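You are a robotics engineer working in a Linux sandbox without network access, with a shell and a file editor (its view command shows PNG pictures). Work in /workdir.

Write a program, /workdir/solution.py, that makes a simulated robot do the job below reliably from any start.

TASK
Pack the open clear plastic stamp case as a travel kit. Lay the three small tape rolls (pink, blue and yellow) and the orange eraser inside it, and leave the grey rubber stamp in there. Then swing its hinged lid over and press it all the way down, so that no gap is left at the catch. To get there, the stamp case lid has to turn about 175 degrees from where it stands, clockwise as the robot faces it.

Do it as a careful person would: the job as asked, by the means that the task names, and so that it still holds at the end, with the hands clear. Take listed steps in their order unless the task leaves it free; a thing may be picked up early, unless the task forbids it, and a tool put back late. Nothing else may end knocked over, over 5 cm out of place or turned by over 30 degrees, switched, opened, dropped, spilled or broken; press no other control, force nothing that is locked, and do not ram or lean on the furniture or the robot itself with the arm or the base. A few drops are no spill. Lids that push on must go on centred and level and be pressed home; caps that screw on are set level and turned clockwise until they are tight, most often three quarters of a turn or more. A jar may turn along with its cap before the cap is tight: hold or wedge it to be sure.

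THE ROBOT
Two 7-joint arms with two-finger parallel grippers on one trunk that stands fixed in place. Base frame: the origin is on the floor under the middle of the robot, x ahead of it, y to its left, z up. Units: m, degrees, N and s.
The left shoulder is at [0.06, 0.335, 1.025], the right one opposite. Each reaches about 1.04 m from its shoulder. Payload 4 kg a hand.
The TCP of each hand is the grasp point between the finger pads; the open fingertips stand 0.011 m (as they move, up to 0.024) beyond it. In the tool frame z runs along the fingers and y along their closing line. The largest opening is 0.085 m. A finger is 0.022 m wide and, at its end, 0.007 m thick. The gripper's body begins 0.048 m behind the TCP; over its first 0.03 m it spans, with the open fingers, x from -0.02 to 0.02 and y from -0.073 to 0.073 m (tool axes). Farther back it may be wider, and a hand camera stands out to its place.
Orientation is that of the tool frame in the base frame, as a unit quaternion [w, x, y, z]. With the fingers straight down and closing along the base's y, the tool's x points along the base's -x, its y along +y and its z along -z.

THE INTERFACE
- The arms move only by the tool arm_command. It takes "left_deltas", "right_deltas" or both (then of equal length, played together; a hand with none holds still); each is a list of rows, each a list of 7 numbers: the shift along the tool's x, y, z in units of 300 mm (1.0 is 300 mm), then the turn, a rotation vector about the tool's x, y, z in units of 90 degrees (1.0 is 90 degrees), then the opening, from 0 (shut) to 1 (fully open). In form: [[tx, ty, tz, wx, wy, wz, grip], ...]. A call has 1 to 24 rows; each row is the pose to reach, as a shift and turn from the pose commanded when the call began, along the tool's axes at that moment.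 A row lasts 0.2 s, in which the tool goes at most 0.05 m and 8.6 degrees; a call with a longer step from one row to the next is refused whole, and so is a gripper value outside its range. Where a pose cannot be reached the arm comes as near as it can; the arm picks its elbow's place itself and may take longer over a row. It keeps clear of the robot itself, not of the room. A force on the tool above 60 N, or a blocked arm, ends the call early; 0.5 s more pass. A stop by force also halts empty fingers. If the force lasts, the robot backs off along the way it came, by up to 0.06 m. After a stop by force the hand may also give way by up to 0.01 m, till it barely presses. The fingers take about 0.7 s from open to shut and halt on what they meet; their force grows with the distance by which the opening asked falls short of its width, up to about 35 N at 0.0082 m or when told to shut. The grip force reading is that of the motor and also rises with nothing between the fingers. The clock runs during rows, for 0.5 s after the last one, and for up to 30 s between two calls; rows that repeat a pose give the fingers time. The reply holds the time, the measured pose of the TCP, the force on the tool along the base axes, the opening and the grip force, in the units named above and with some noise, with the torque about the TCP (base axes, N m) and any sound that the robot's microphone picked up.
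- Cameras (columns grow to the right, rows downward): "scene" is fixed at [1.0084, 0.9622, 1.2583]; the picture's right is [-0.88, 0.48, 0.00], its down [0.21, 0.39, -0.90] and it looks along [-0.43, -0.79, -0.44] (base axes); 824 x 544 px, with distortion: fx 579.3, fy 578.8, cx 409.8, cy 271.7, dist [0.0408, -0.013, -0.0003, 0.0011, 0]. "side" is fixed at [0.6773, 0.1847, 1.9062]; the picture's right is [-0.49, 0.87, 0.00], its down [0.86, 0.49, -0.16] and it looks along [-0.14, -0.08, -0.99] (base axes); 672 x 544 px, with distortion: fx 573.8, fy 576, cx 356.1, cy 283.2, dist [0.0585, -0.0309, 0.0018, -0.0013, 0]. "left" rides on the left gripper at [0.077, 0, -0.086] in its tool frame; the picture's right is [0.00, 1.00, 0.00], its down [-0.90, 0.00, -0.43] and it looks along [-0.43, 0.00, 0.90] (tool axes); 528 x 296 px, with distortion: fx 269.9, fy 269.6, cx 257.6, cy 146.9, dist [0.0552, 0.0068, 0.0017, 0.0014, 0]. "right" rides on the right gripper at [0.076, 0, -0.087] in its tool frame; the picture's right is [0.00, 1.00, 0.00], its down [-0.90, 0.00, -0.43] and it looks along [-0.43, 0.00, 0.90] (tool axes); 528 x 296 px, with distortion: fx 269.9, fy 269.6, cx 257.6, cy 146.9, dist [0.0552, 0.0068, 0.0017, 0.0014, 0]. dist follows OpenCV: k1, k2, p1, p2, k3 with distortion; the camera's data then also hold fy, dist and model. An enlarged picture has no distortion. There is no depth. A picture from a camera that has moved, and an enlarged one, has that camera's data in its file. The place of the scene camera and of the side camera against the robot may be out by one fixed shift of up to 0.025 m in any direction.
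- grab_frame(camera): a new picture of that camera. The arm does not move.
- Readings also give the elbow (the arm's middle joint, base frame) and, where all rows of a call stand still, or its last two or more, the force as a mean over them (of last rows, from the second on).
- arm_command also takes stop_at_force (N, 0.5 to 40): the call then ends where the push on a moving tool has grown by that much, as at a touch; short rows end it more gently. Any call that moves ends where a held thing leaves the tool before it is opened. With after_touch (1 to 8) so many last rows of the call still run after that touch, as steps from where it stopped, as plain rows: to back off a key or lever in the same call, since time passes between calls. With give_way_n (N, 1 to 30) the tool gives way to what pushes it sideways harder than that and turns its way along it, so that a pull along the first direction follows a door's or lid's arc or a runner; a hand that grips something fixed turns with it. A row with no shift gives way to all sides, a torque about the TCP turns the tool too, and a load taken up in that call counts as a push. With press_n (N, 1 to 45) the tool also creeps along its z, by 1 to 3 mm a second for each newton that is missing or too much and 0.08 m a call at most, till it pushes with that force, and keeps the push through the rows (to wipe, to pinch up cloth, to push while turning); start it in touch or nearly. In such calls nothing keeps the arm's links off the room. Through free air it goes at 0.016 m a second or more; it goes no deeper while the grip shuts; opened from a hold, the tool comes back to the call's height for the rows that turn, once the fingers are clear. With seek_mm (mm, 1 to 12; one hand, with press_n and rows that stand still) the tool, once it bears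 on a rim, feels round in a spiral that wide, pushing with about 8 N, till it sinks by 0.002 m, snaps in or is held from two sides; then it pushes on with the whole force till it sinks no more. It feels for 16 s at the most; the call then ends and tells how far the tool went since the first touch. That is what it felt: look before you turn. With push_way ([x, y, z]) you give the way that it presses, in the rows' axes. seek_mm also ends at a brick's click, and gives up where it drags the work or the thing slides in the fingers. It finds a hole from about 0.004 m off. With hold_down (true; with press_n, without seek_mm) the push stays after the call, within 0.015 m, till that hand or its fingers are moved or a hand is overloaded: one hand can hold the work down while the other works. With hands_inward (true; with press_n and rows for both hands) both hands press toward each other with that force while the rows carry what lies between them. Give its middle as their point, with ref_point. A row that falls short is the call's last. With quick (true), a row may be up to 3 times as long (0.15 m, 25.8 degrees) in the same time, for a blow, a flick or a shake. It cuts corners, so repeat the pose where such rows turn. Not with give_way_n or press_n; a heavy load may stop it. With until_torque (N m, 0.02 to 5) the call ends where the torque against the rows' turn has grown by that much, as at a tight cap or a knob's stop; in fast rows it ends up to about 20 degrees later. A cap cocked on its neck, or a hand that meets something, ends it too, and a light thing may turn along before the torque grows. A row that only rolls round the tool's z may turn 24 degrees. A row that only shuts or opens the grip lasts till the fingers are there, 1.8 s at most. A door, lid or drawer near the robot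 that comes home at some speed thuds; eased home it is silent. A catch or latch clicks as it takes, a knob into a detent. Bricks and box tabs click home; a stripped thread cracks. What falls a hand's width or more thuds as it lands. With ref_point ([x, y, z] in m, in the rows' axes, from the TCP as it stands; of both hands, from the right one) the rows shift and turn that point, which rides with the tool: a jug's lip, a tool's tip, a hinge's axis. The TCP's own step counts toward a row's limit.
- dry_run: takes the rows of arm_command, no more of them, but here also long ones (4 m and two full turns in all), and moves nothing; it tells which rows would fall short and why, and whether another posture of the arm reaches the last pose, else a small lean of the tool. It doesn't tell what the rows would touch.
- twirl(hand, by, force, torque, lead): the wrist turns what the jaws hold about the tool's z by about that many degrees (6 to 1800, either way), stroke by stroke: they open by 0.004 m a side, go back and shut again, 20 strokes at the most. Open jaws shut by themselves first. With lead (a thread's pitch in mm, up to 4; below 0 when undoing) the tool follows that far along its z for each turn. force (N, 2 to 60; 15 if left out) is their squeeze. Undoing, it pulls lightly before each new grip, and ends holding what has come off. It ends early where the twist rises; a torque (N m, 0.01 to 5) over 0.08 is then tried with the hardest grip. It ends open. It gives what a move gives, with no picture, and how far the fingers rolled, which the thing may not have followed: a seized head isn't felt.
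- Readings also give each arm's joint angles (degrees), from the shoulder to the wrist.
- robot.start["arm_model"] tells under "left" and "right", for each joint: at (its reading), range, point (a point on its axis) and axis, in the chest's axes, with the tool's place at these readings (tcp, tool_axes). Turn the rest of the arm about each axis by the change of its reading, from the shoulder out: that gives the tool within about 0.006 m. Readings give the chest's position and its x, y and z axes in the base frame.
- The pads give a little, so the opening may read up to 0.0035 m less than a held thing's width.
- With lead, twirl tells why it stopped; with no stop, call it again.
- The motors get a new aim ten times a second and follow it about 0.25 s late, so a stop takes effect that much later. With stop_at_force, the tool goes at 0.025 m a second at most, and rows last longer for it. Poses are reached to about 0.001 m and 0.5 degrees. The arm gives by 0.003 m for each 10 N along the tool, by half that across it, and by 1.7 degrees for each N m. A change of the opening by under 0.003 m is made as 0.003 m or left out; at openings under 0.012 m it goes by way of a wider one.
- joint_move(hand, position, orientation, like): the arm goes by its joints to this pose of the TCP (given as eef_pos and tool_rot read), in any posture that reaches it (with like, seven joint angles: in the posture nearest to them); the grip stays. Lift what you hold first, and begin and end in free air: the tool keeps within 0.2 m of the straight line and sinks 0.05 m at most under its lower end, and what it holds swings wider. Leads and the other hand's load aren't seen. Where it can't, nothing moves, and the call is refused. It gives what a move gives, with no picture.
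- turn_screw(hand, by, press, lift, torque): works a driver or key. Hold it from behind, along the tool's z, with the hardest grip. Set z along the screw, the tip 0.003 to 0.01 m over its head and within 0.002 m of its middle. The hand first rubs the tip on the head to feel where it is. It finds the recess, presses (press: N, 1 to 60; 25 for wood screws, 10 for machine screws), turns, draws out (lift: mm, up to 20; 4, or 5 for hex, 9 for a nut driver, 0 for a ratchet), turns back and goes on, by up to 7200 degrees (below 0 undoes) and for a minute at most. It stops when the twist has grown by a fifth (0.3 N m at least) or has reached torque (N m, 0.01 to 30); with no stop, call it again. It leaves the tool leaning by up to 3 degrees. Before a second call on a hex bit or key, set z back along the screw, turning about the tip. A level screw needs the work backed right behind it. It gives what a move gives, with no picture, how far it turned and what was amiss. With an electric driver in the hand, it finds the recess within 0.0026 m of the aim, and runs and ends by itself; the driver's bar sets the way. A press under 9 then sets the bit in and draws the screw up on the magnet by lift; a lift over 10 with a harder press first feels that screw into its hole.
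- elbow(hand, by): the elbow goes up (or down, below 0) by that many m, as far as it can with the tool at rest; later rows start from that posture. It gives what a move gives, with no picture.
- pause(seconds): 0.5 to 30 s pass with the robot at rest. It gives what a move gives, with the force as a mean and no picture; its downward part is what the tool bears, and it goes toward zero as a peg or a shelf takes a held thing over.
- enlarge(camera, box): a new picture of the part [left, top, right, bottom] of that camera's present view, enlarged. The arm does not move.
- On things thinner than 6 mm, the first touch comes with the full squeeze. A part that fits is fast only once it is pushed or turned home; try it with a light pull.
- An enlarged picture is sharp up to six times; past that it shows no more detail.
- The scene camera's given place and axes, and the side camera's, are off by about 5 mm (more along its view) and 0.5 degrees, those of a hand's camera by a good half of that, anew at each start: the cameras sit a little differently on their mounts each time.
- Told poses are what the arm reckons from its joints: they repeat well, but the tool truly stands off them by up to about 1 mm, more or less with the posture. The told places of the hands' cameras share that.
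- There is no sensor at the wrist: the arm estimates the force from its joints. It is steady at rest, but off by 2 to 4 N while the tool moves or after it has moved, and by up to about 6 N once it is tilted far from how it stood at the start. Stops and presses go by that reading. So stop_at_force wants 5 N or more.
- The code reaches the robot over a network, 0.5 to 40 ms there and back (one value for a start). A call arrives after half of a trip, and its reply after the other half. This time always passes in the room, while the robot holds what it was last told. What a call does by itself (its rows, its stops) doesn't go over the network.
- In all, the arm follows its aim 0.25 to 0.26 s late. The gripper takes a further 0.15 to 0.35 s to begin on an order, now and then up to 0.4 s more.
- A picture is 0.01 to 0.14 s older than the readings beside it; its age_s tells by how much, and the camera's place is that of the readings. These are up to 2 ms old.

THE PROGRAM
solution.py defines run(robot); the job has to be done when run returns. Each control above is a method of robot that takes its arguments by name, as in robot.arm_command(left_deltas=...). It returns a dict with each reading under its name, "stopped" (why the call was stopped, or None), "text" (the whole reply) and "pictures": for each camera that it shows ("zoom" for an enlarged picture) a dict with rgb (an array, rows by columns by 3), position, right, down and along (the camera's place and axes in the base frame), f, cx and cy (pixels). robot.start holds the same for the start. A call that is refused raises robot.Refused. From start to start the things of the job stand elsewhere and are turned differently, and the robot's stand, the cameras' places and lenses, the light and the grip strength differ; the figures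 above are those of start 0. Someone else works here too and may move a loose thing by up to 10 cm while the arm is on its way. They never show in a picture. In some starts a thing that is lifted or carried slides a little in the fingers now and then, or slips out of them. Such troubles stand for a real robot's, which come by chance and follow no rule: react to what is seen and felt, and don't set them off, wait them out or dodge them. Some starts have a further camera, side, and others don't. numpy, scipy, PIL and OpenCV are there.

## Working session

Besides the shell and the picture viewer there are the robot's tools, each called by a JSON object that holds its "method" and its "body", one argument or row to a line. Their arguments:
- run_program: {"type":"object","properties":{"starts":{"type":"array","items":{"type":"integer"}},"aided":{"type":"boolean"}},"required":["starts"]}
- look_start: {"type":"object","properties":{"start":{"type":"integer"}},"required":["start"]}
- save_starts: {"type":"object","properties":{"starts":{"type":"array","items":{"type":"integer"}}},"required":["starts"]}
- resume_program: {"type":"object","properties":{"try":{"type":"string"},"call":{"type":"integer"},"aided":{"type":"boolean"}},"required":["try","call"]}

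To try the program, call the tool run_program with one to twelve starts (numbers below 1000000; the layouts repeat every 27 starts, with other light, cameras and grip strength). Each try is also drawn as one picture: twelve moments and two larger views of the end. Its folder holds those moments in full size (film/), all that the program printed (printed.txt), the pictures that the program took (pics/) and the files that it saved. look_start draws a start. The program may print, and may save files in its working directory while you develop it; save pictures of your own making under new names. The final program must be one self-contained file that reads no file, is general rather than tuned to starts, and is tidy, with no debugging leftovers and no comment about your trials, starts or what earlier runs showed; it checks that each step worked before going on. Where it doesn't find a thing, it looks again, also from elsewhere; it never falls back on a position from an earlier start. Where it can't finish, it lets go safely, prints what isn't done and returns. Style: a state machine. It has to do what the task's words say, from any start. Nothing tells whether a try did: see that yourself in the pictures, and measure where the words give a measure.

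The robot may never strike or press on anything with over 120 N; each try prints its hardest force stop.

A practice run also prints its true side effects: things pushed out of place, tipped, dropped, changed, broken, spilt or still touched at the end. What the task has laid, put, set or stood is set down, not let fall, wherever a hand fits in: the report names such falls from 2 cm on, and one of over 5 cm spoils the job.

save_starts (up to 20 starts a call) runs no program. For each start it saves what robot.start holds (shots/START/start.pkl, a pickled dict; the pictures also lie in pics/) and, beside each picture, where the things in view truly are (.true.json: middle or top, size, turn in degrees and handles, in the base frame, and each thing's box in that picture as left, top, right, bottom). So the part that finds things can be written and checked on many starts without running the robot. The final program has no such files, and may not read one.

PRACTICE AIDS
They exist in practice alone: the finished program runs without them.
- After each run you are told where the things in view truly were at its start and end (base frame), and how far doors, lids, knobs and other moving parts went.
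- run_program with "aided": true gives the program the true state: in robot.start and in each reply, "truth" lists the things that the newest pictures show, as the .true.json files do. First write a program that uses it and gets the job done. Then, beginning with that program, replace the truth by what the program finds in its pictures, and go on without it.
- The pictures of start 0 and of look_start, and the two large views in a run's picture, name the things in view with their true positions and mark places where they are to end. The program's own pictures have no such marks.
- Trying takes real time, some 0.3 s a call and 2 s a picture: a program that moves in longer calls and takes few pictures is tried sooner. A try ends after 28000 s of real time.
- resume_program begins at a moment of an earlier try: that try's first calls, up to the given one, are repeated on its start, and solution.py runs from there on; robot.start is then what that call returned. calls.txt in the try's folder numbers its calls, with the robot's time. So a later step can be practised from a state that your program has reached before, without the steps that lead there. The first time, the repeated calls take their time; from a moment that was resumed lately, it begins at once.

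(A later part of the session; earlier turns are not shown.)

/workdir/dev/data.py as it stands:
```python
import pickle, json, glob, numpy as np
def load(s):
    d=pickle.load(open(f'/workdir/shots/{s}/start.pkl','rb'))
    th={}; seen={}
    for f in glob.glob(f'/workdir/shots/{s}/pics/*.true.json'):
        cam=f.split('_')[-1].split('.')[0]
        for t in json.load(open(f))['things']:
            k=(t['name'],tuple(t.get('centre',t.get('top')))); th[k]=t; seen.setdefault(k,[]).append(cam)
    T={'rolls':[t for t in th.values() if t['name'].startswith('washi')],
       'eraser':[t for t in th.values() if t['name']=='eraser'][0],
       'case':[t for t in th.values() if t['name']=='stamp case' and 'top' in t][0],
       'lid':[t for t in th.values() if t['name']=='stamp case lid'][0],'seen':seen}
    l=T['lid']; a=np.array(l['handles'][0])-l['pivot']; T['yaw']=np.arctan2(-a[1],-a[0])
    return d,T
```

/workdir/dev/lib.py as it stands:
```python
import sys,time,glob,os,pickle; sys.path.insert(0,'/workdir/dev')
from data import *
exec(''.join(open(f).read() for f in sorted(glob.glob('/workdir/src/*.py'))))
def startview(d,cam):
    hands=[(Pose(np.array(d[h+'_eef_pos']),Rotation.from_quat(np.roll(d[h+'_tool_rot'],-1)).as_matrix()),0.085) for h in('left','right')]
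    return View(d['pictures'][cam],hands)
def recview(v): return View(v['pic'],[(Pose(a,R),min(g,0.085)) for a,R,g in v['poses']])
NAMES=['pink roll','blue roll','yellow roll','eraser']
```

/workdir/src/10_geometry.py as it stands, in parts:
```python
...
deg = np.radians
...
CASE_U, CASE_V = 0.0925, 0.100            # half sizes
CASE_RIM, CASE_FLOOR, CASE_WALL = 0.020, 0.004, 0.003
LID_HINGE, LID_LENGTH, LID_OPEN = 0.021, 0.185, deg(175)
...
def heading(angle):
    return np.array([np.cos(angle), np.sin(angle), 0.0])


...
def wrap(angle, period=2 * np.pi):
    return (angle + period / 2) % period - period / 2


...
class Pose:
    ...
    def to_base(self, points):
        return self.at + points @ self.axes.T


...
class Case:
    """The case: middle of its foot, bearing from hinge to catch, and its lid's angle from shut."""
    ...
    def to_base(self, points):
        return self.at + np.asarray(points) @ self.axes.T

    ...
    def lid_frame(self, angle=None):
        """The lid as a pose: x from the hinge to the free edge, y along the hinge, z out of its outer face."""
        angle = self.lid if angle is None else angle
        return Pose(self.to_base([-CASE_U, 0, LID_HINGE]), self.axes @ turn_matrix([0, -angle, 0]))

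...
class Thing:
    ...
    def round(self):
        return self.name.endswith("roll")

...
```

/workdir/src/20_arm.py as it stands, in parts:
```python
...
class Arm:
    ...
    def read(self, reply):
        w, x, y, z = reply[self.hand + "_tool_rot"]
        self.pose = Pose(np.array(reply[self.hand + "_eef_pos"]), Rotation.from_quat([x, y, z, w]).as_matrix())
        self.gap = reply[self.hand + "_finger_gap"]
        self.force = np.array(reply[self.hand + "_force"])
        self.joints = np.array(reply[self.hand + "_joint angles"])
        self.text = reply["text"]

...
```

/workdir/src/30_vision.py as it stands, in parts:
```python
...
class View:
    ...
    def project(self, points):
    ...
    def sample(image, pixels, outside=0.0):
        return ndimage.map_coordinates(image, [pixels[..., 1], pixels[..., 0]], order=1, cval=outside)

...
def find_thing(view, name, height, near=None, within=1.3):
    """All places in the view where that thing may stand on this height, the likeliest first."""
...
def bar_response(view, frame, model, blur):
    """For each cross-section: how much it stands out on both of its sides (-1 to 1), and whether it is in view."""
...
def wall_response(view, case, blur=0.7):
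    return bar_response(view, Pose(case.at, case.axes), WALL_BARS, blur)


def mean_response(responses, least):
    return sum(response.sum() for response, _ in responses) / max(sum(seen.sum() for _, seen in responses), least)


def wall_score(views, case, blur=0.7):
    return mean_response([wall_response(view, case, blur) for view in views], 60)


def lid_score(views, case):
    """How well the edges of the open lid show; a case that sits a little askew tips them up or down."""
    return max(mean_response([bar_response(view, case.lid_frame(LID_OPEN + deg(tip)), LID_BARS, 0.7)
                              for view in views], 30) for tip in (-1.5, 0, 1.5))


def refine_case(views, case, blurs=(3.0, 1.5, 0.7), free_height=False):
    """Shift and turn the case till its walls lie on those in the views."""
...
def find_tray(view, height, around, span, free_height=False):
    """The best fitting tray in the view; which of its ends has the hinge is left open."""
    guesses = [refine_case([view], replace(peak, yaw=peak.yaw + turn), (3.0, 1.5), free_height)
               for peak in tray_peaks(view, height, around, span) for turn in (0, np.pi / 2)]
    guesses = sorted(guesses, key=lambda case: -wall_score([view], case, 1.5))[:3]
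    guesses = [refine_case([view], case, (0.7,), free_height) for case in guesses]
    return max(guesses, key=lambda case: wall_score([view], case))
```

```bash
cd /workdir; cat dev/x_collect.py dev/x_lid.py dev/base0.py dev/t_items.py; ls runs/006_start6 runs/006_start6/pics; cat shots/0/pics/*side.true.json | head -80
```

```text
import pickle
def lookpose(arm,target,distance,az=None):
    az=arm.azimuth(target) if az is None else az
    best=None
    for lean in deg([0,10,-10,20,-20,30,40,50]):
        R=tool_axes(az,CAMERA_PITCH+lean-deg(5)); cam=target-distance*tool_axes(az,lean)[:,2]
        p=Pose(cam-R@CAMERA_IN_TOOL,R)
        if 0.3<arm.stretch(p.at,R[:,2])<0.69: return p
def run(robot):
    arms=[Arm(robot,h) for h in('left','right')]
    tr=robot.start['truth']; out=[]
    items=[t for t in tr if t['name'] in('eraser','washi tape roll')]
    l=[t for t in tr if t['name']=='stamp case lid'][0]; a=np.array(l['axis']); yaw=np.arctan2(a[0],-a[1]); c=np.array(l['pivot'])+CASE_U*heading(yaw); c[2]=0.76
    def go(arm,p):
        for q in arm.postures([p]):
            if arm.swing_to(p,q): return True
        print('nogo',arm.hand,p.at); return False
    def snap(arm,tag,box=None):
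        r=robot.grab_frame(camera=arm.hand) if box is None else robot.enlarge(camera=arm.hand,box=box)
        out.append(dict(tag=tag,hand=arm.hand,pic=list(r['pictures'].values())[0],poses=[(x.pose.at,x.pose.axes,x.gap) for x in arms],truth=r['truth']))
    def watch(arm):
        cam=np.array([0.45,arm.outward*max(0.47,arm.outward*c[1]+0.35),1.17]); d=c-cam
        R=tool_axes(bearing(d),CAMERA_PITCH+np.arctan2(np.hypot(d[0],d[1]),-d[2])-deg(8))
        return go(arm,Pose(cam-R@CAMERA_IN_TOOL,R))
    main=arms[0] if c[1]>0 else arms[1]; other=arms[1] if c[1]>0 else arms[0]
    watch(other); snap(other,'watch'); snap(other,'watchzoom',[132,40,396,188])
    m=np.mean([t['centre'] for t in items],0)
    go(main,lookpose(main,m,0.45)); snap(main,'survey')
    go(main,lookpose(main,c-0.03*heading(yaw),0.30)); snap(main,'case')
    for k,t in enumerate(items):
        p=np.array(t['centre'])
        if (p[1]>c[1])!=(main.hand=='left'): continue
        go(main,lookpose(main,p,0.19)); snap(main,'item')
    watch(main); snap(main,'watch')
    for k,t in enumerate(items):
        p=np.array(t['centre'])
        if (p[1]>c[1])==(main.hand=='left'): continue
        q=lookpose(other,p,0.19)
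        if q: go(other,q); snap(other,'item')
    pickle.dump(dict(views=out,start=robot.start),open('views.pkl','wb'))
    robot.grab_frame(camera='scene')

class Spy:
    def __init__(s,r): s.r=r; s.start=r.start; s.Refused=r.Refused; s.last=r.start
    def __getattr__(s,n):
        def f(**k):
            o=getattr(s.r,n)(**k); s.last=o
            if n=='dry_run': print('dry',o['text'][:150])
            snd=[l for l in o['text'].split('\n') if 'sound' in l.lower() or 'stop' in l.lower()]
            if snd: print('   ',snd)
            return o
        return f
def lid(r):
    for t in r.get('truth',[]):
        if t['name']=='stamp case lid': return t
def show(robot,arm,tag):
    t=lid(robot.last)
    print(tag,t and (t['now'],t['pivot'],t['axis']),arm.joints.round().tolist(),arm.force.tolist(),arm.pose.at[2])
def truecase(r):
    l=lid(r); a=np.array(l['axis']); yaw=np.arctan2(a[0],-a[1]); c=np.array(l['pivot'])+CASE_U*heading(yaw); c[2]=0.76
    return Case(c,yaw)
def run(robot):
    robot=Spy(robot)
    arms=[Arm(robot,h) for h in('left','right')]
    case=truecase(robot.start)
    sw=sorted([Swing(a,case,sd,r).fit() for a in arms for sd in(-1,1) for r in RADII],key=lambda w:w.cost)
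    w=sw[0]; arm=w.arm
    for a in arms:
        if a is not arm:
            p=Pose(np.array([0.42,0.5*a.outward,1.15]),tool_axes(0,0.3)); a.swing_to(p,a.postures([p])[0])
    i,a,o=w.paths(); q=arm.postures(i+a[::4]+o)[0]
    arm.swing_to(i[0],q); print(arm.hand,w.side,w.radius,q.round(),arm.joints)
    robot.grab_frame(camera='side')
    arm.set_gap(i[0].gap)
    if not arm.can_follow(i[1:]+a+o): return
    arm.move(i[1]); arm.move(i[2],stop_at_force=8); show(robot,arm,'in')
    for k in range(0,len(a),17):
        r=arm.move(*a[k:k+17]); show(robot,arm,f'arc {r}')
    arm.move(o[0],step=0.004); show(robot,arm,'out'); arm.move(o[1]); show(robot,arm,'away')
    case=truecase(robot.last)
    spot=case.to_base([CASE_U-0.012,0,LID_HINGE+0.002])
    for tilt in deg([0,10,20,30,40]):
        R=tool_axes(arm.azimuth(spot),tilt); p=Pose(spot,R,0.0)
        p=p.shifted(spot-p.to_base(hand_points(0))[np.argmin(p.to_base(hand_points(0))[:,2])])
        if arm.stretch(p.at+0.05*UP,R[:,2])<0.68: break
    h=p.shifted(0.1*UP); arm.swing_to(h,arm.postures([h,p])[0]); arm.set_gap(0); arm.move(p.shifted(0.012*UP)); print('tilt',np.degrees(tilt),'z0',p.at[2])
    for dz in (0.004,0.002,0,-0.002,-0.004,-0.006):
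        arm.move(p.shifted(dz*UP)); show(robot,arm,f'press {dz}')
    arm.move(h); show(robot,arm,'up')
import time, pickle
import numpy as np, cv2
from scipy.spatial.transform import Rotation as Rot

def quat_to_R(q): return Rot.from_quat([q[1],q[2],q[3],q[0]]).as_matrix()
def R_to_quat(R):
    q=Rot.from_matrix(R).as_quat(); return [float(q[3]),float(q[0]),float(q[1]),float(q[2])]
def unit(v): v=np.asarray(v,float); return v/np.linalg.norm(v)
def frame(z,x):
    z=unit(z); x=np.asarray(x,float); x=unit(x-z*(x@z)); return np.column_stack([x,np.cross(z,x),z])
class Arm:
    def __init__(s,robot,hand):
        s.robot=robot; s.hand=hand; s.sync(robot.start); s.grip=1.0
    def sync(s,r):
        s.p=np.array(r[s.hand+'_eef_pos']); s.R=quat_to_R(r[s.hand+'_tool_rot'])
    def rows(s,poses,g):
        return [[*map(float,s.R.T@(p-s.p)/0.3),*map(float,Rot.from_matrix(s.R.T@R).as_rotvec()/(np.pi/2)),float(g)] for p,R in poses]
    def line(s,p0,R0,p,R,step=0.04,ang=7):
        rv=Rot.from_matrix(R0.T@R).as_rotvec()
        n=int(max(1,np.ceil(np.linalg.norm(p-p0)/step),np.ceil(np.degrees(np.linalg.norm(rv))/ang)))
        return [(p0+(p-p0)*t,R0@Rot.from_rotvec(rv*t).as_matrix()) for t in np.arange(1,n+1)/n]
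    def play(s,poses,g=None,**kw):
        g=s.grip if g is None else g
        for i in range(0,len(poses),24):
            ch=poses[i:i+24]
            t=time.time()
            r=s.robot.arm_command(**{s.hand+'_deltas':s.rows(ch,g)},**kw)
            s.p,s.R=ch[-1]; s.grip=g
            print('cmd',s.hand,np.round(s.p,4),'->',r[s.hand+'_eef_pos'],r[s.hand+'_force'],r[s.hand+'_joint angles'],r['stopped'],list(r['pictures']),round(time.time()-t,2))
            if r['stopped']: s.sync(r); break
        return r
    def go(s,p,R=None,g=None,step=0.04,**kw):
        return s.play(s.line(s.p,s.R,np.array(p,float),s.R if R is None else R,step),g,**kw)
    def jm(s,p,R,like=None):
        kw={} if like is None else {'like':list(map(float,like))}
        r=s.robot.joint_move(hand=s.hand,position=list(map(float,p)),orientation=R_to_quat(R),**kw)
        print(r['text']); s.sync(r); return r
def proj(pic,P):
    d=np.asarray(P,float)-pic['position']; z=d@pic['along']
    return np.array([pic['cx']+pic['f']*(d@pic['right'])/z,pic['cy']+pic['f']*(d@pic['down'])/z]).T
exec(open('/workdir/dev/lib.py').read())
for s in map(int,sys.argv[1:]):
    d,T=load(s); o=f'{s}:'
    for cam in('scene','side'):
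        v=startview(d,cam); o+=' |'
        for n in NAMES:
            f=find_thing(v,n,0.76); tr=[t['centre'][:2] for t in (T['rolls'] if n!='eraser' else [T['eraser']])]
            if not f: o+=' ---------------'; continue
            e=min(np.linalg.norm(f[0].at[:2]-t) for t in tr)
            o+=f' {f[0].match:.2f}/{f[1].match if len(f)>1 else 0:.2f} {e*1000:3.0f}{"!" if e>0.09 else " "}'
    print(o)
runs/006_start6:
calls.txt
film
film.png
pics
printed.txt
solution.py
views.pkl

runs/006_start6/pics:
000_left.json
000_left.png
000_right.json
000_right.png
000_scene.json
000_scene.png
000_side.json
000_side.png
002_left.json
002_left.png
003_zoom.json
003_zoom.png
006_right.json
006_right.png
008_right.json
008_right.png
010_right.json
010_right.png
013_right.json
013_right.png
016_right.json
016_right.png
019_left.json
019_left.png
021_left.json
021_left.png
022_scene.json
022_scene.png
{"time_s": 0.0, "things": [{"name": "washi tape roll", "centre": [0.591, -0.216, 0.767], "size": [0.045, 0.043, 0.015], "yaw": 157.0, "tilt": 0, "foot_top_z": [0.76, 0.775], "box": [197, 223, 221, 246]}, {"name": "stamp case", "top": [0.733, 0.198, 0.766], "size": [0.179, 0.194], "yaw": -101.0}, {"name": "washi tape roll", "centre": [0.644, 0.427, 0.767], "size": [0.045, 0.043, 0.015], "yaw": -82.0, "tilt": 0, "foot_top_z": [0.76, 0.775], "box": [469, 406, 495, 432]}, {"name": "washi tape roll", "centre": [0.688, 0.002, 0.767], "size": [0.045, 0.043, 0.015], "yaw": 48.0, "tilt": 0, "foot_top_z": [0.76, 0.775], "box": [267, 318, 290, 341]}, {"name": "eraser", "centre": [0.697, 0.588, 0.766], "size": [0.062, 0.022, 0.012], "yaw": 81.0, "tilt": 0, "foot_top_z": [0.76, 0.772], "box": [529, 473, 563, 504]}, {"name": "stamp case lid", "centre": [0.769, 0.38, 0.791], "handles": [[0.788,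 0.472, 0.801]], "moves": "turns", "axis": [-0.98, 0.2, -0.02], "pivot": [0.751, 0.289, 0.783], "now": 175.0, "shut_open": [0.0, 175.0], "box": [358, 392, 504, 548]}]}
```

View /workdir/start0/pics/000_side.png

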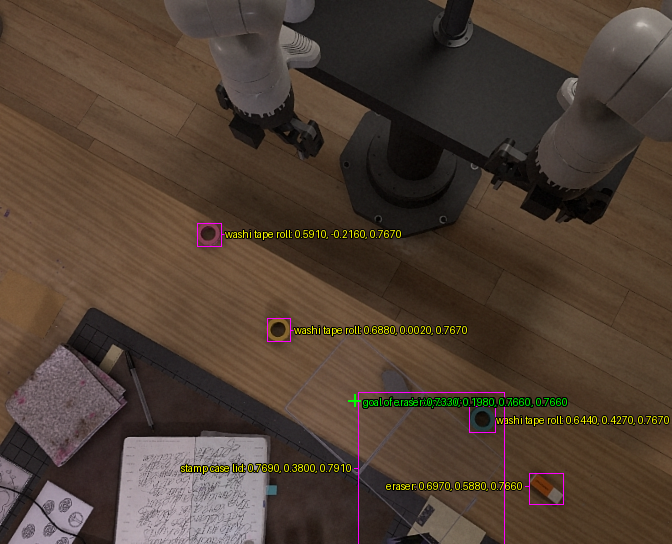

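View /workdir/start0/pics/000_scene.png

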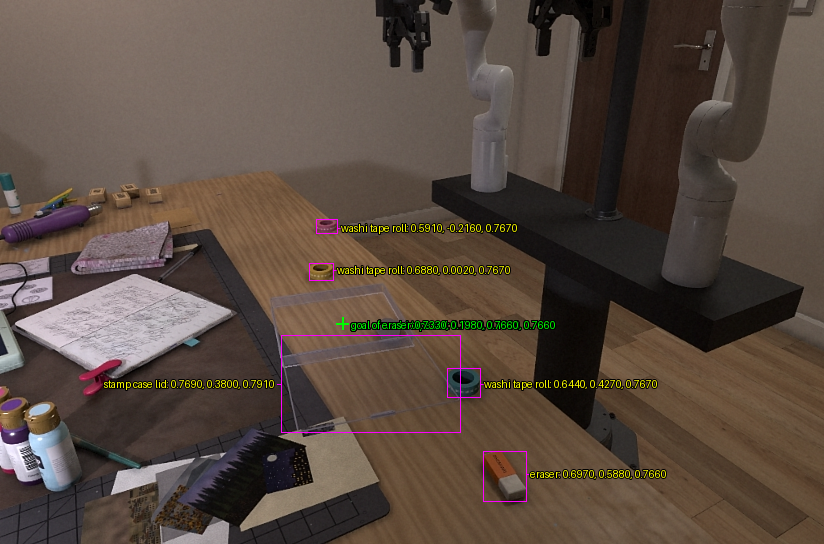

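```bash
cd /workdir; cat >> dev/lib.py <<'EOF'
def runviews(s): return pickle.load(open(f'/workdir/runs/006_start{s}/views.pkl','rb'))
def truthcase(tr):
    l=[t for t in tr if t['name']=='stamp case lid']
    if not l: return None
    l=l[0]; a=np.array(l['axis']); yaw=np.arctan2(a[0],-a[1]); c=np.array(l['pivot'])+CASE_U*heading(yaw); c[2]=0.76
    return Case(c,yaw)
def startcase(T):
    l=T['lid']; c=np.array(l['pivot'])+CASE_U*heading(T['yaw']); c[2]=0.76
    return Case(c,T['yaw'])
def drawcase(img,view,case,col,k=1):
    for z in (0,CASE_RIM):
        P=case.to_base([(a*CASE_U,b*CASE_V,z) for a,b in((1,1),(1,-1),(-1,-1),(-1,1))])
        cv2.polylines(img,[((view.project(P)+0.5)*k-0.5).round().astype(np.int32)],True,col,1)
    P=case.lid_frame().to_base(np.array([(0,CASE_V,0),(LID_LENGTH,CASE_V,0),(LID_LENGTH,-CASE_V,0),(0,-CASE_V,0)]))
    cv2.polylines(img,[((view.project(P)+0.5)*k-0.5).round().astype(np.int32)],False,col,1)
def montage(ims,cols,name):
    h=max(i.shape[0] for i in ims); w=max(i.shape[1] for i in ims); rows=(len(ims)+cols-1)//cols
    M=np.zeros((rows*h,cols*w,3),np.uint8)
    for k,i in enumerate(ims): M[k//cols*h:k//cols*h+i.shape[0],k%cols*w:k%cols*w+i.shape[1]]=i
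    cv2.imwrite(f'/workdir/pics/{name}.png',M[...,::-1])
RUNS=[6,8,17,25,26,3,20,24]
EOF
cat > dev/t_case.py <<'EOF'
exec(open('/workdir/dev/lib.py').read())
ims=[]
for s in RUNS:
    R=runviews(s); tc=truthcase(R['start']['truth'])
    for v in R['views']:
        if v['tag'] not in('case','survey'): continue
        V=recview(v); t=time.time()
        c=find_tray(V,0.76,tc.at+[0.05,-0.04,0],0.45)
        opts=[refine_case([V],replace(c,yaw=c.yaw+k*np.pi/2),(1.5,0.7)) for k in range(4)]
        ls=[lid_score([V],o) for o in opts]; ws=[wall_score([V],o) for o in opts]
        right=int(np.argmin([abs(wrap(o.yaw-tc.yaw)) for o in opts]))
        o=opts[right]
        print(s,v['tag'],'err',np.round((o.at-tc.at)[:2]*1000,1),round(np.degrees(wrap(o.yaw-tc.yaw)),1),'wall',np.round(np.roll(ws,-right),2),'lid',np.round(np.roll(ls,-right),2),'true',round(wall_score([V],tc),2),round(time.time()-t,1))
        if v['tag']=='case':
            im=v['pic']['rgb'].copy(); ims.append(im)
montage(ims,3,'m_case')
EOF
python3 dev/t_case.py
```

```text
6 survey err [2.  1.5] 0.1 wall [0.84 0.38 0.84 0.38] lid [ 0.35 -0.08 -0.   -0.  ] true 0.7 0.4
6 case err [2.7 1.1] 0.2 wall [0.48 0.36 0.48 0.36] lid [-0.22 -0.03 -0.   -0.05] true 0.3 0.4
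8 survey err [-0.5  5. ] 0.0 wall [0.89 0.35 0.89 0.35] lid [ 0.35 -0.03 -0.06 -0.05] true 0.2 0.4
8 case err [-1.1  3.6] -0.3 wall [0.84 0.34 0.84 0.34] lid [ 0.    0.02  0.   -0.04] true 0.31 0.4
17 survey err [4.7 3.4] 0.1 wall [0.67 0.29 0.67 0.29] lid [ 0.13 -0.04 -0.09 -0.08] true 0.2 0.4
17 case err [4.4 2.5] -0.2 wall [0.59 0.37 0.59 0.37] lid [ 0.36 -0.02 -0.01 -0.03] true 0.19 0.4
25 survey err [ 0.8 -0.1] 0.2 wall [0.48 0.25 0.48 0.25] lid [ 0.44 -0.11 -0.04 -0.06] true 0.47 0.4
25 case err [-2.1  1.8] 0.3 wall [0.51 0.44 0.5  0.44] lid [-0.3  -0.   -0.02 -0.01] true 0.1 0.4
26 survey err [2.5 0.5] -0.2 wall [0.58 0.24 0.58 0.24] lid [ 0.43 -0.01 -0.06 -0.05] true 0.46 0.4
26 case err [142.1 120.6] 0.2 wall [0.45 0.44 0.45 0.44] lid [ 0.    0.   -0.09  0.  ] true 0.26 0.5
3 survey err [-2.4  0.6] -0.2 wall [0.86 0.37 0.86 0.37] lid [ 0.66 -0.08 -0.06 -0.14] true 0.72 0.4
3 case err [-2.4  0.1] -0.3 wall [0.82 0.43 0.82 0.43] lid [ 0.36 -0.05 -0.03 -0.  ] true 0.67 0.4
20 survey err [4.9 2.8] -0.3 wall [0.84 0.4  0.84 0.4 ] lid [ 0.48 -0.03 -0.03 -0.07] true 0.23 0.4
20 case err [5.1 1.9] -0.2 wall [0.82 0.37 0.82 0.37] lid [ 0.51 -0.01 -0.01 -0.  ] true 0.04 0.4
24 survey err [-1.1 -0.7] 0.5 wall [0.74 0.35 0.74 0.35] lid [ 0.47 -0.03 -0.04 -0.05] true 0.63 0.4
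24 case err [-2.4 -0.8] 0.4 wall [0.83 0.39 0.83 0.39] lid [ 0.08  0.   -0.   -0.01] true 0.41 0.4
```

View /workdir/pics/m_case.png

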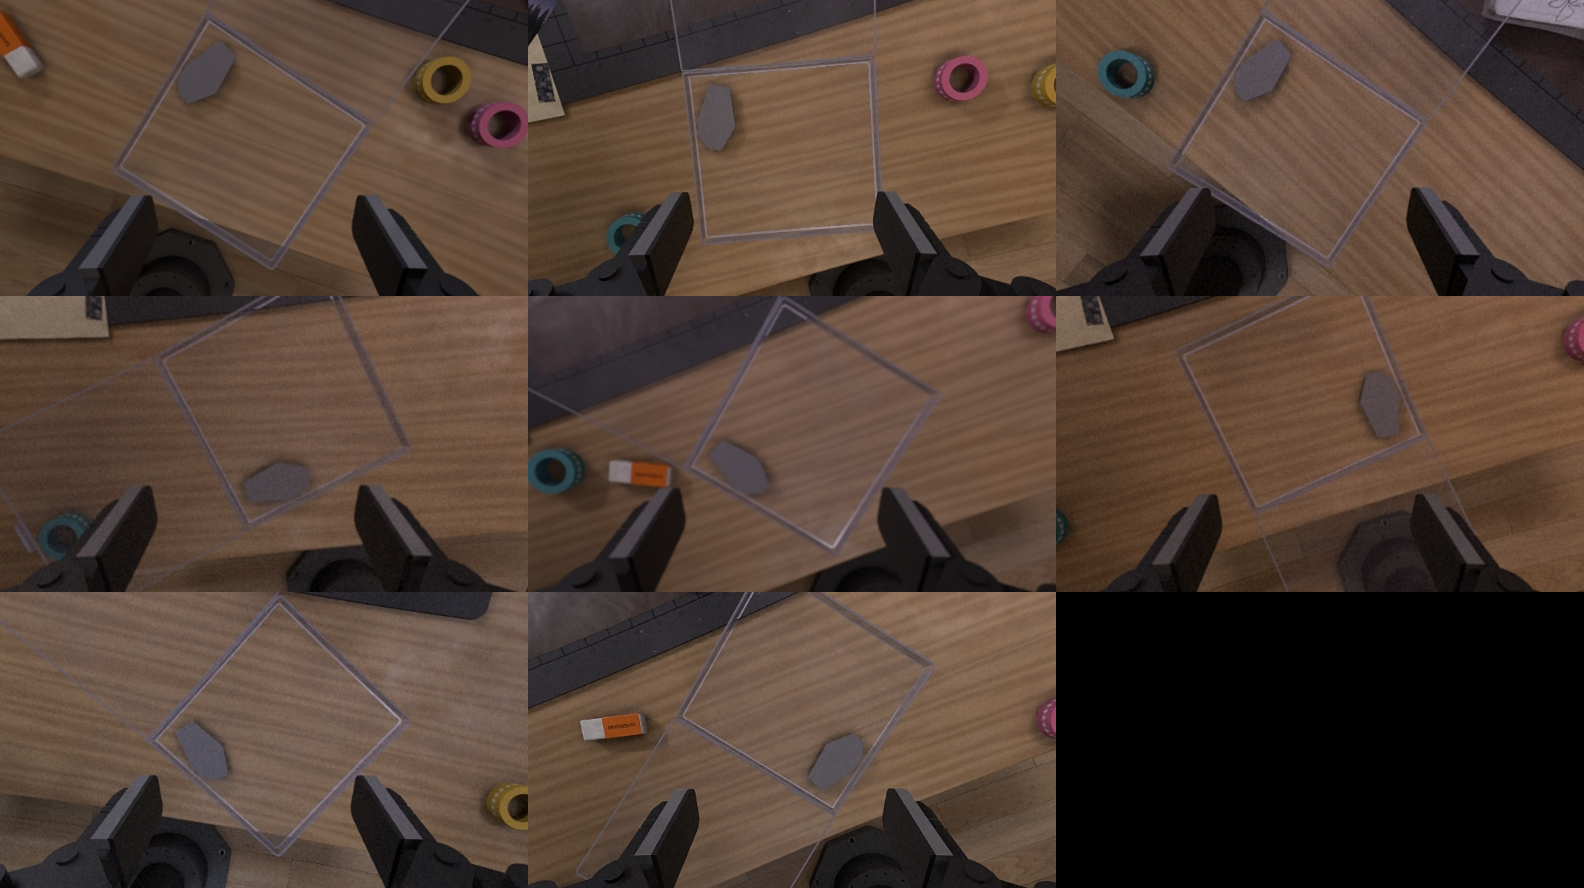

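```bash
cd /workdir; cat > dev/t_case2.py <<'EOF'
exec(open('/workdir/dev/lib.py').read())
ims=[]
for s in (6,25,26,8):
    R=runviews(s); tc=truthcase(R['start']['truth'])
    for v in R['views']:
        if v['tag']!='case': continue
        V=recview(v); c=refine_case([V],tc,free_height=True)
        print(s,np.round((c.at-tc.at)*1000,1),wall_score([V],c),wall_response(V,c)[0].reshape(4,-1).mean(1).round(2),[round(mean_response([bar_response(V,c.lid_frame(LID_OPEN+deg(t)),LID_BARS,0.7)],30),2) for t in (-4,-2,0,2,4)])
        h=np.clip((V.haze-np.median(V.haze))*300+100,0,255).astype(np.uint8)
        im=cv2.resize(np.dstack([h]*3),None,fx=2,fy=2,interpolation=cv2.INTER_LINEAR); drawcase(im,V,c,(255,0,0),2); ims.append(im[:,150:950])
montage(ims,2,'m_case')
EOF
python3 dev/t_case2.py
```

```text
6 [1.  1.  6.8] 0.9214885583084621 [0.88 0.69 0.89 0.96] [np.float32(-0.16), np.float32(0.17), np.float32(0.45), np.float32(0.4), np.float32(0.07)]
25 [ 1.6  0.6 10.3] 0.7971685938088291 [0.81 0.59 0.74 0.62] [np.float32(-0.38), np.float32(-0.43), np.float32(-0.26), np.float32(0.29), np.float64(0.48)]
26 [2.4 1.3 6.6] 0.7716364427046343 [0.82 0.56 0.77 0.67] [np.float32(-0.24), np.float32(-0.05), np.float32(0.35), np.float32(0.42), np.float32(0.12)]
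8 [-0.5  3.5 -4. ] 0.9073159217834472 [0.88 0.82 0.59 0.73] [np.float32(-0.06), np.float32(0.08), np.float32(0.21), np.float32(0.27), np.float32(0.27)]
```

View /workdir/pics/m_case.png

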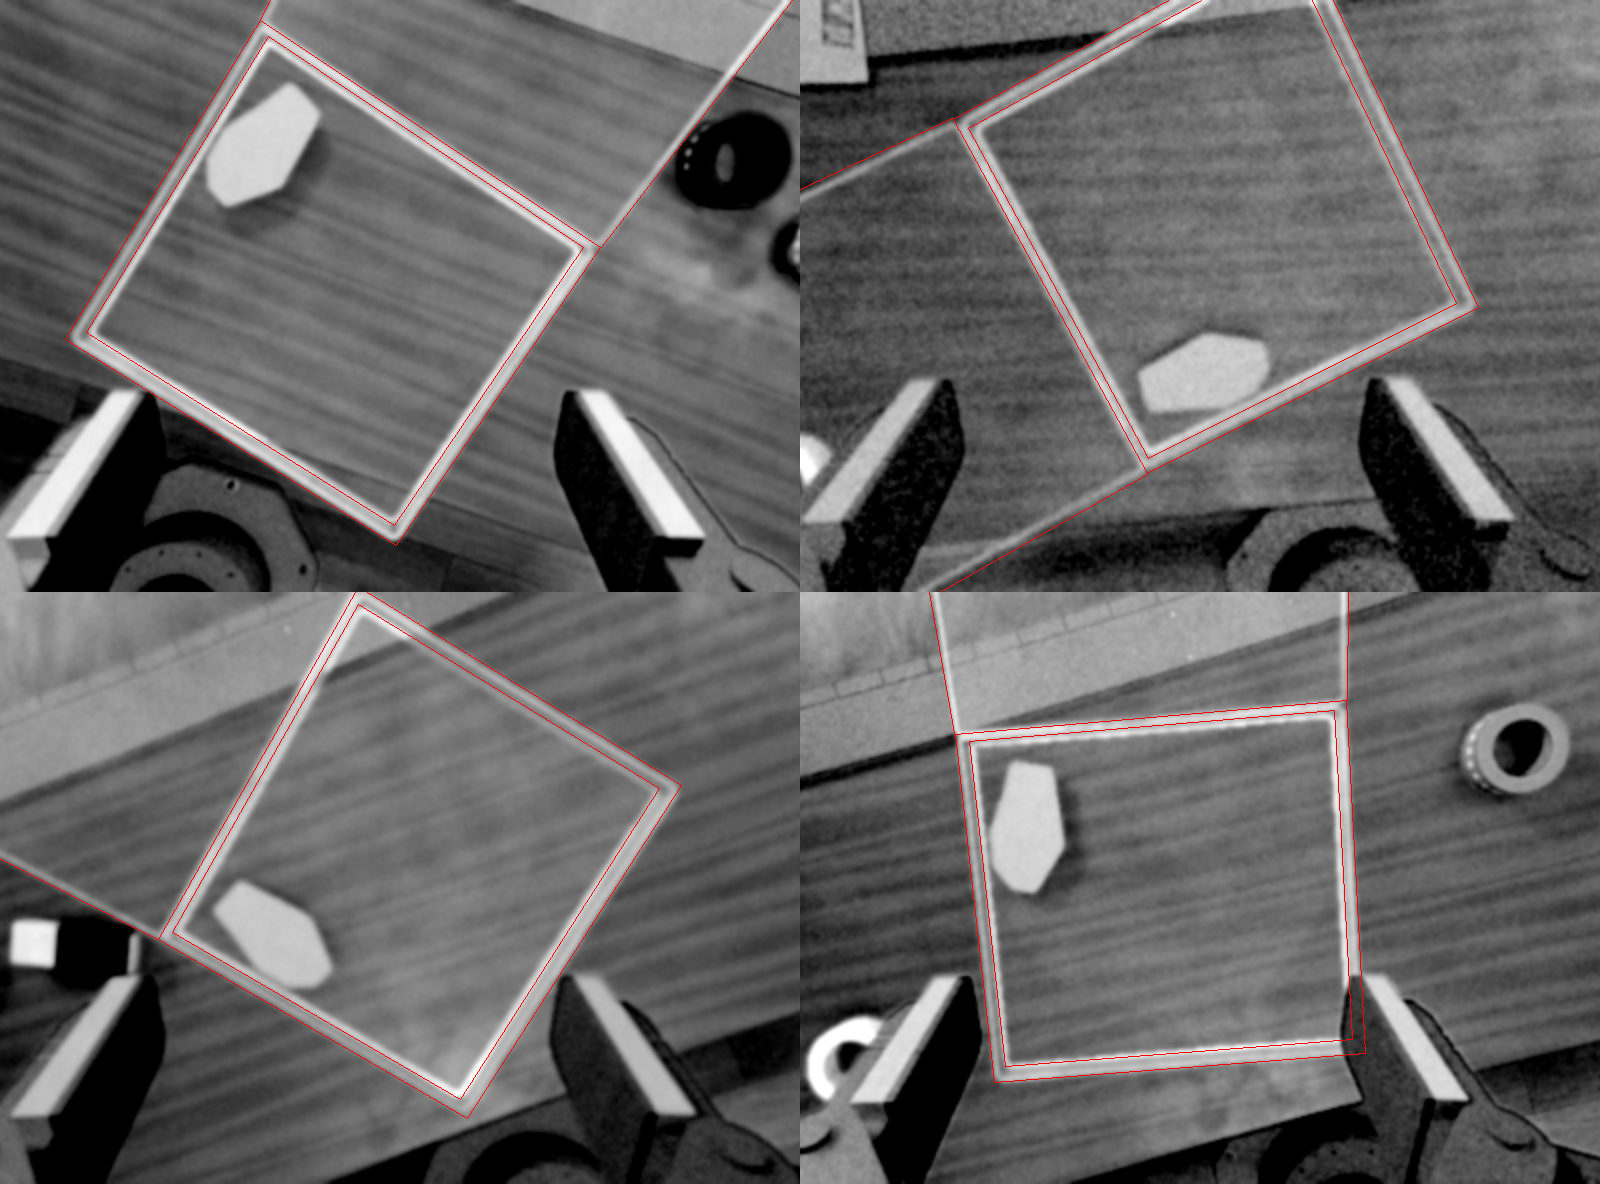

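```bash
cd /workdir; cat > dev/t_er.py <<'EOF'
exec(open('/workdir/dev/lib.py').read())
ims=[]
for s in RUNS:
    R=runviews(s); tr=R['start']['truth']; er=[t for t in tr if t['name']=='eraser'][0]
    for v in R['views']:
        if v['tag'] not in('item',): continue
        V=recview(v); o=f"{s} {v['hand']}"
        for n in NAMES:
            f=find_thing(V,n,0.76)
            if not f or f[0].match<0.4: continue
            cand=[t for t in tr if t['name']==('eraser' if n=='eraser' else 'washi tape roll')]
            t=min(cand,key=lambda t:np.linalg.norm(f[0].at[:2]-t['centre'][:2]))
            px=V.project(f[0].at)
            if np.linalg.norm(px-V.centre)>110: continue
            e=(f[0].at[:2]-t['centre'][:2])*1000
            o+=f" {n} m{f[0].match:.2f} e{e.round(1)} h{(f[0].seen_height-0.76)*1000:.0f}"
            if n=='eraser':
                o+=f" yaw {np.degrees(wrap(f[0].yaw-deg(t['yaw']))):.1f}"
                g=np.stack(np.broadcast_arrays(np.arange(-0.05,0.05,0.00025)[None],np.arange(-0.025,0.025,0.00025)[:,None],0.012),-1)
                P=V.project(f[0].to_base(g)).astype(np.float32)
                im=cv2.remap(v['pic']['rgb'],P[...,0],P[...,1],cv2.INTER_CUBIC)
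                for x in range(0,400,40): im[:8,x]=255
                ims.append(im)
        print(o)
montage(ims,3,'m_er')
EOF
python3 dev/t_er.py
```

```text
6 right pink roll m0.99 e[0.2 1.3] h17
6 right pink roll m0.92 e[ 0.6 -0. ] h12 yellow roll m0.99 e[-0.3  1. ] h17
6 left blue roll m0.99 e[ 0.5 -2.2] h7
6 left eraser m0.85 e[ 1.7 -0.9] h-4 yaw 0.0
8 left blue roll m0.99 e[-2.   2.2] h7
8 left eraser m0.85 e[-1.1  1.8] h-11 yaw -1.0
8 right pink roll m0.99 e[-0.8  2.3] h-0
8 right yellow roll m0.99 e[0.1 2. ] h14
17 right pink roll m0.98 e[2.9 0.2] h12
17 right yellow roll m0.98 e[ 3.  -1.2] h10
17 left blue roll m0.99 e[3.2 0. ] h11
17 left eraser m0.89 e[ 1.9 -1.1] h-10 yaw 0.0
25 left blue roll m0.97 e[1.4 2. ] h16
25 left eraser m0.88 e[2.8 3.7] h-15 yaw -4.0
25 right pink roll m0.99 e[ 0.8 -0. ] h8
25 right yellow roll m0.99 e[ 0.9 -0.2] h14
26 left blue roll m0.99 e[0.8 1.5] h8
26 left eraser m0.90 e[-0.  -0.9] h-25 yaw 0.0
26 right pink roll m0.99 e[0.  0.6] h1
26 right yellow roll m0.99 e[-0.6  0.9] h10
3 left blue roll m0.99 e[-2.2 -1.3] h14
3 left eraser m0.86 e[-4.7 -1.8] h-6 yaw 0.0
3 right pink roll m0.99 e[ 1.6 -1.7] h15
3 right yellow roll m0.99 e[ 0.6 -2. ] h13
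20 right pink roll m0.99 e[ 4.9 -1.5] h16
20 right yellow roll m0.99 e[ 4.6 -1.3] h11
20 left blue roll m0.99 e[-4.6 -2.5] h11
20 left eraser m0.88 e[-7.1 -2.5] h-27 yaw 1.0
24 left blue roll m0.99 e[-2.1 -1.4] h6
24 left eraser m0.87 e[-3.3 -2.8] h-9 yaw -1.0
24 right pink roll m0.99 e[ 2.  -2.2] h7
24 right yellow roll m0.99 e[ 1.3 -2.5] h17
```

View /workdir/pics/m_er.png

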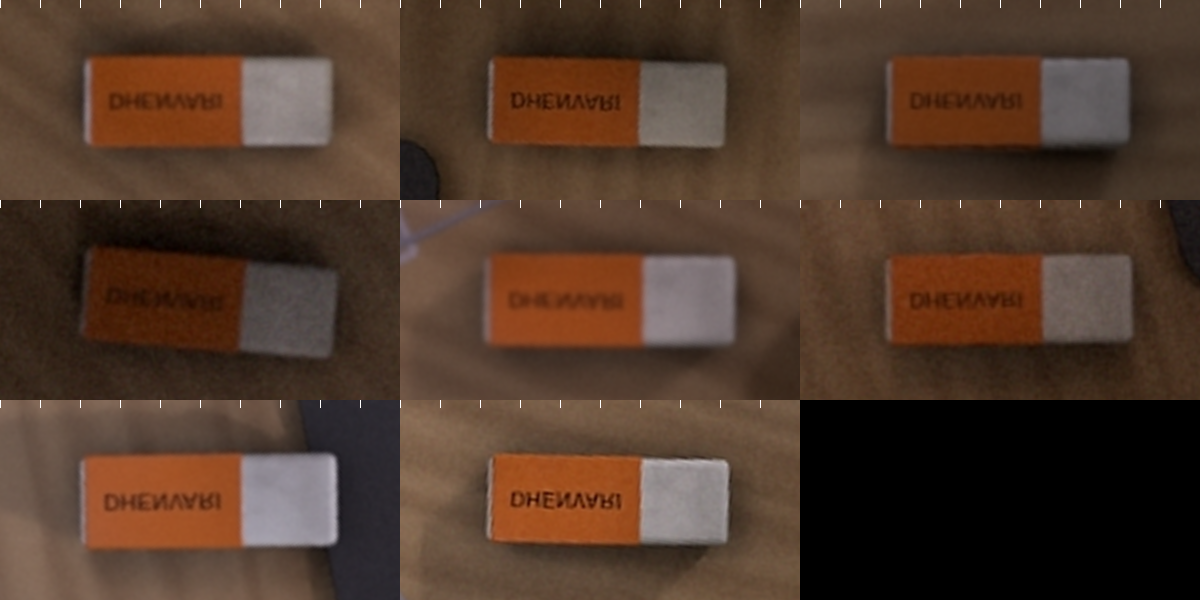

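```bash
cd /workdir; cat > dev/t_st.py <<'EOF'
exec(open('/workdir/dev/lib.py').read())
ims=[]
for s in RUNS:
    R=runviews(s); tc=truthcase(R['start']['truth'])
    for v in R['views']:
        if v['tag']!='case': continue
        V=recview(v); c=refine_case([V],tc,free_height=True)
        g=np.stack(np.broadcast_arrays(np.arange(-0.1,0.1,0.0005)[None],np.arange(0.11,-0.11,-0.0005)[:,None],0.007),-1)
        P=V.project(c.to_base(g)).astype(np.float32)
        ims.append(cv2.remap(v['pic']['rgb'],P[...,0],P[...,1],cv2.INTER_CUBIC))
        p=V.project(c.to_base([[-0.043,-0.074,0.007],[0,0,0.004]]))
        print(s,[V.sample(x,p).round(2).tolist() for x in (V.redder,V.yellower,V.lighter)])
montage(ims,4,'m_er')
EOF
python3 dev/t_st.py
```

```text
6 [[-0.17000000178813934, 0.009999999776482582], [-0.3100000023841858, 0.0], [-0.09000000357627869, -0.009999999776482582]]
8 [[-0.18000000715255737, -0.0], [-0.3199999928474426, -0.009999999776482582], [-0.07999999821186066, 0.05999999865889549]]
17 [[-0.17000000178813934, 0.0], [-0.2800000011920929, -0.009999999776482582], [-0.07000000029802322, 0.009999999776482582]]
25 [[-0.17000000178813934, 0.0], [-0.2800000011920929, -0.009999999776482582], [-0.17000000178813934, 0.019999999552965164]]
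26 [[-0.17000000178813934, -0.0], [-0.30000001192092896, -0.05000000074505806], [-0.12999999523162842, -0.03999999910593033]]
3 [[-0.17000000178813934, 0.009999999776482582], [-0.3199999928474426, -0.019999999552965164], [-0.07999999821186066, 0.019999999552965164]]
20 [[-0.17000000178813934, -0.009999999776482582], [-0.30000001192092896, -0.009999999776482582], [-0.10000000149011612, 0.019999999552965164]]
24 [[-0.17000000178813934, -0.009999999776482582], [-0.30000001192092896, -0.029999999329447746], [-0.11999999731779099, 0.07000000029802322]]
```

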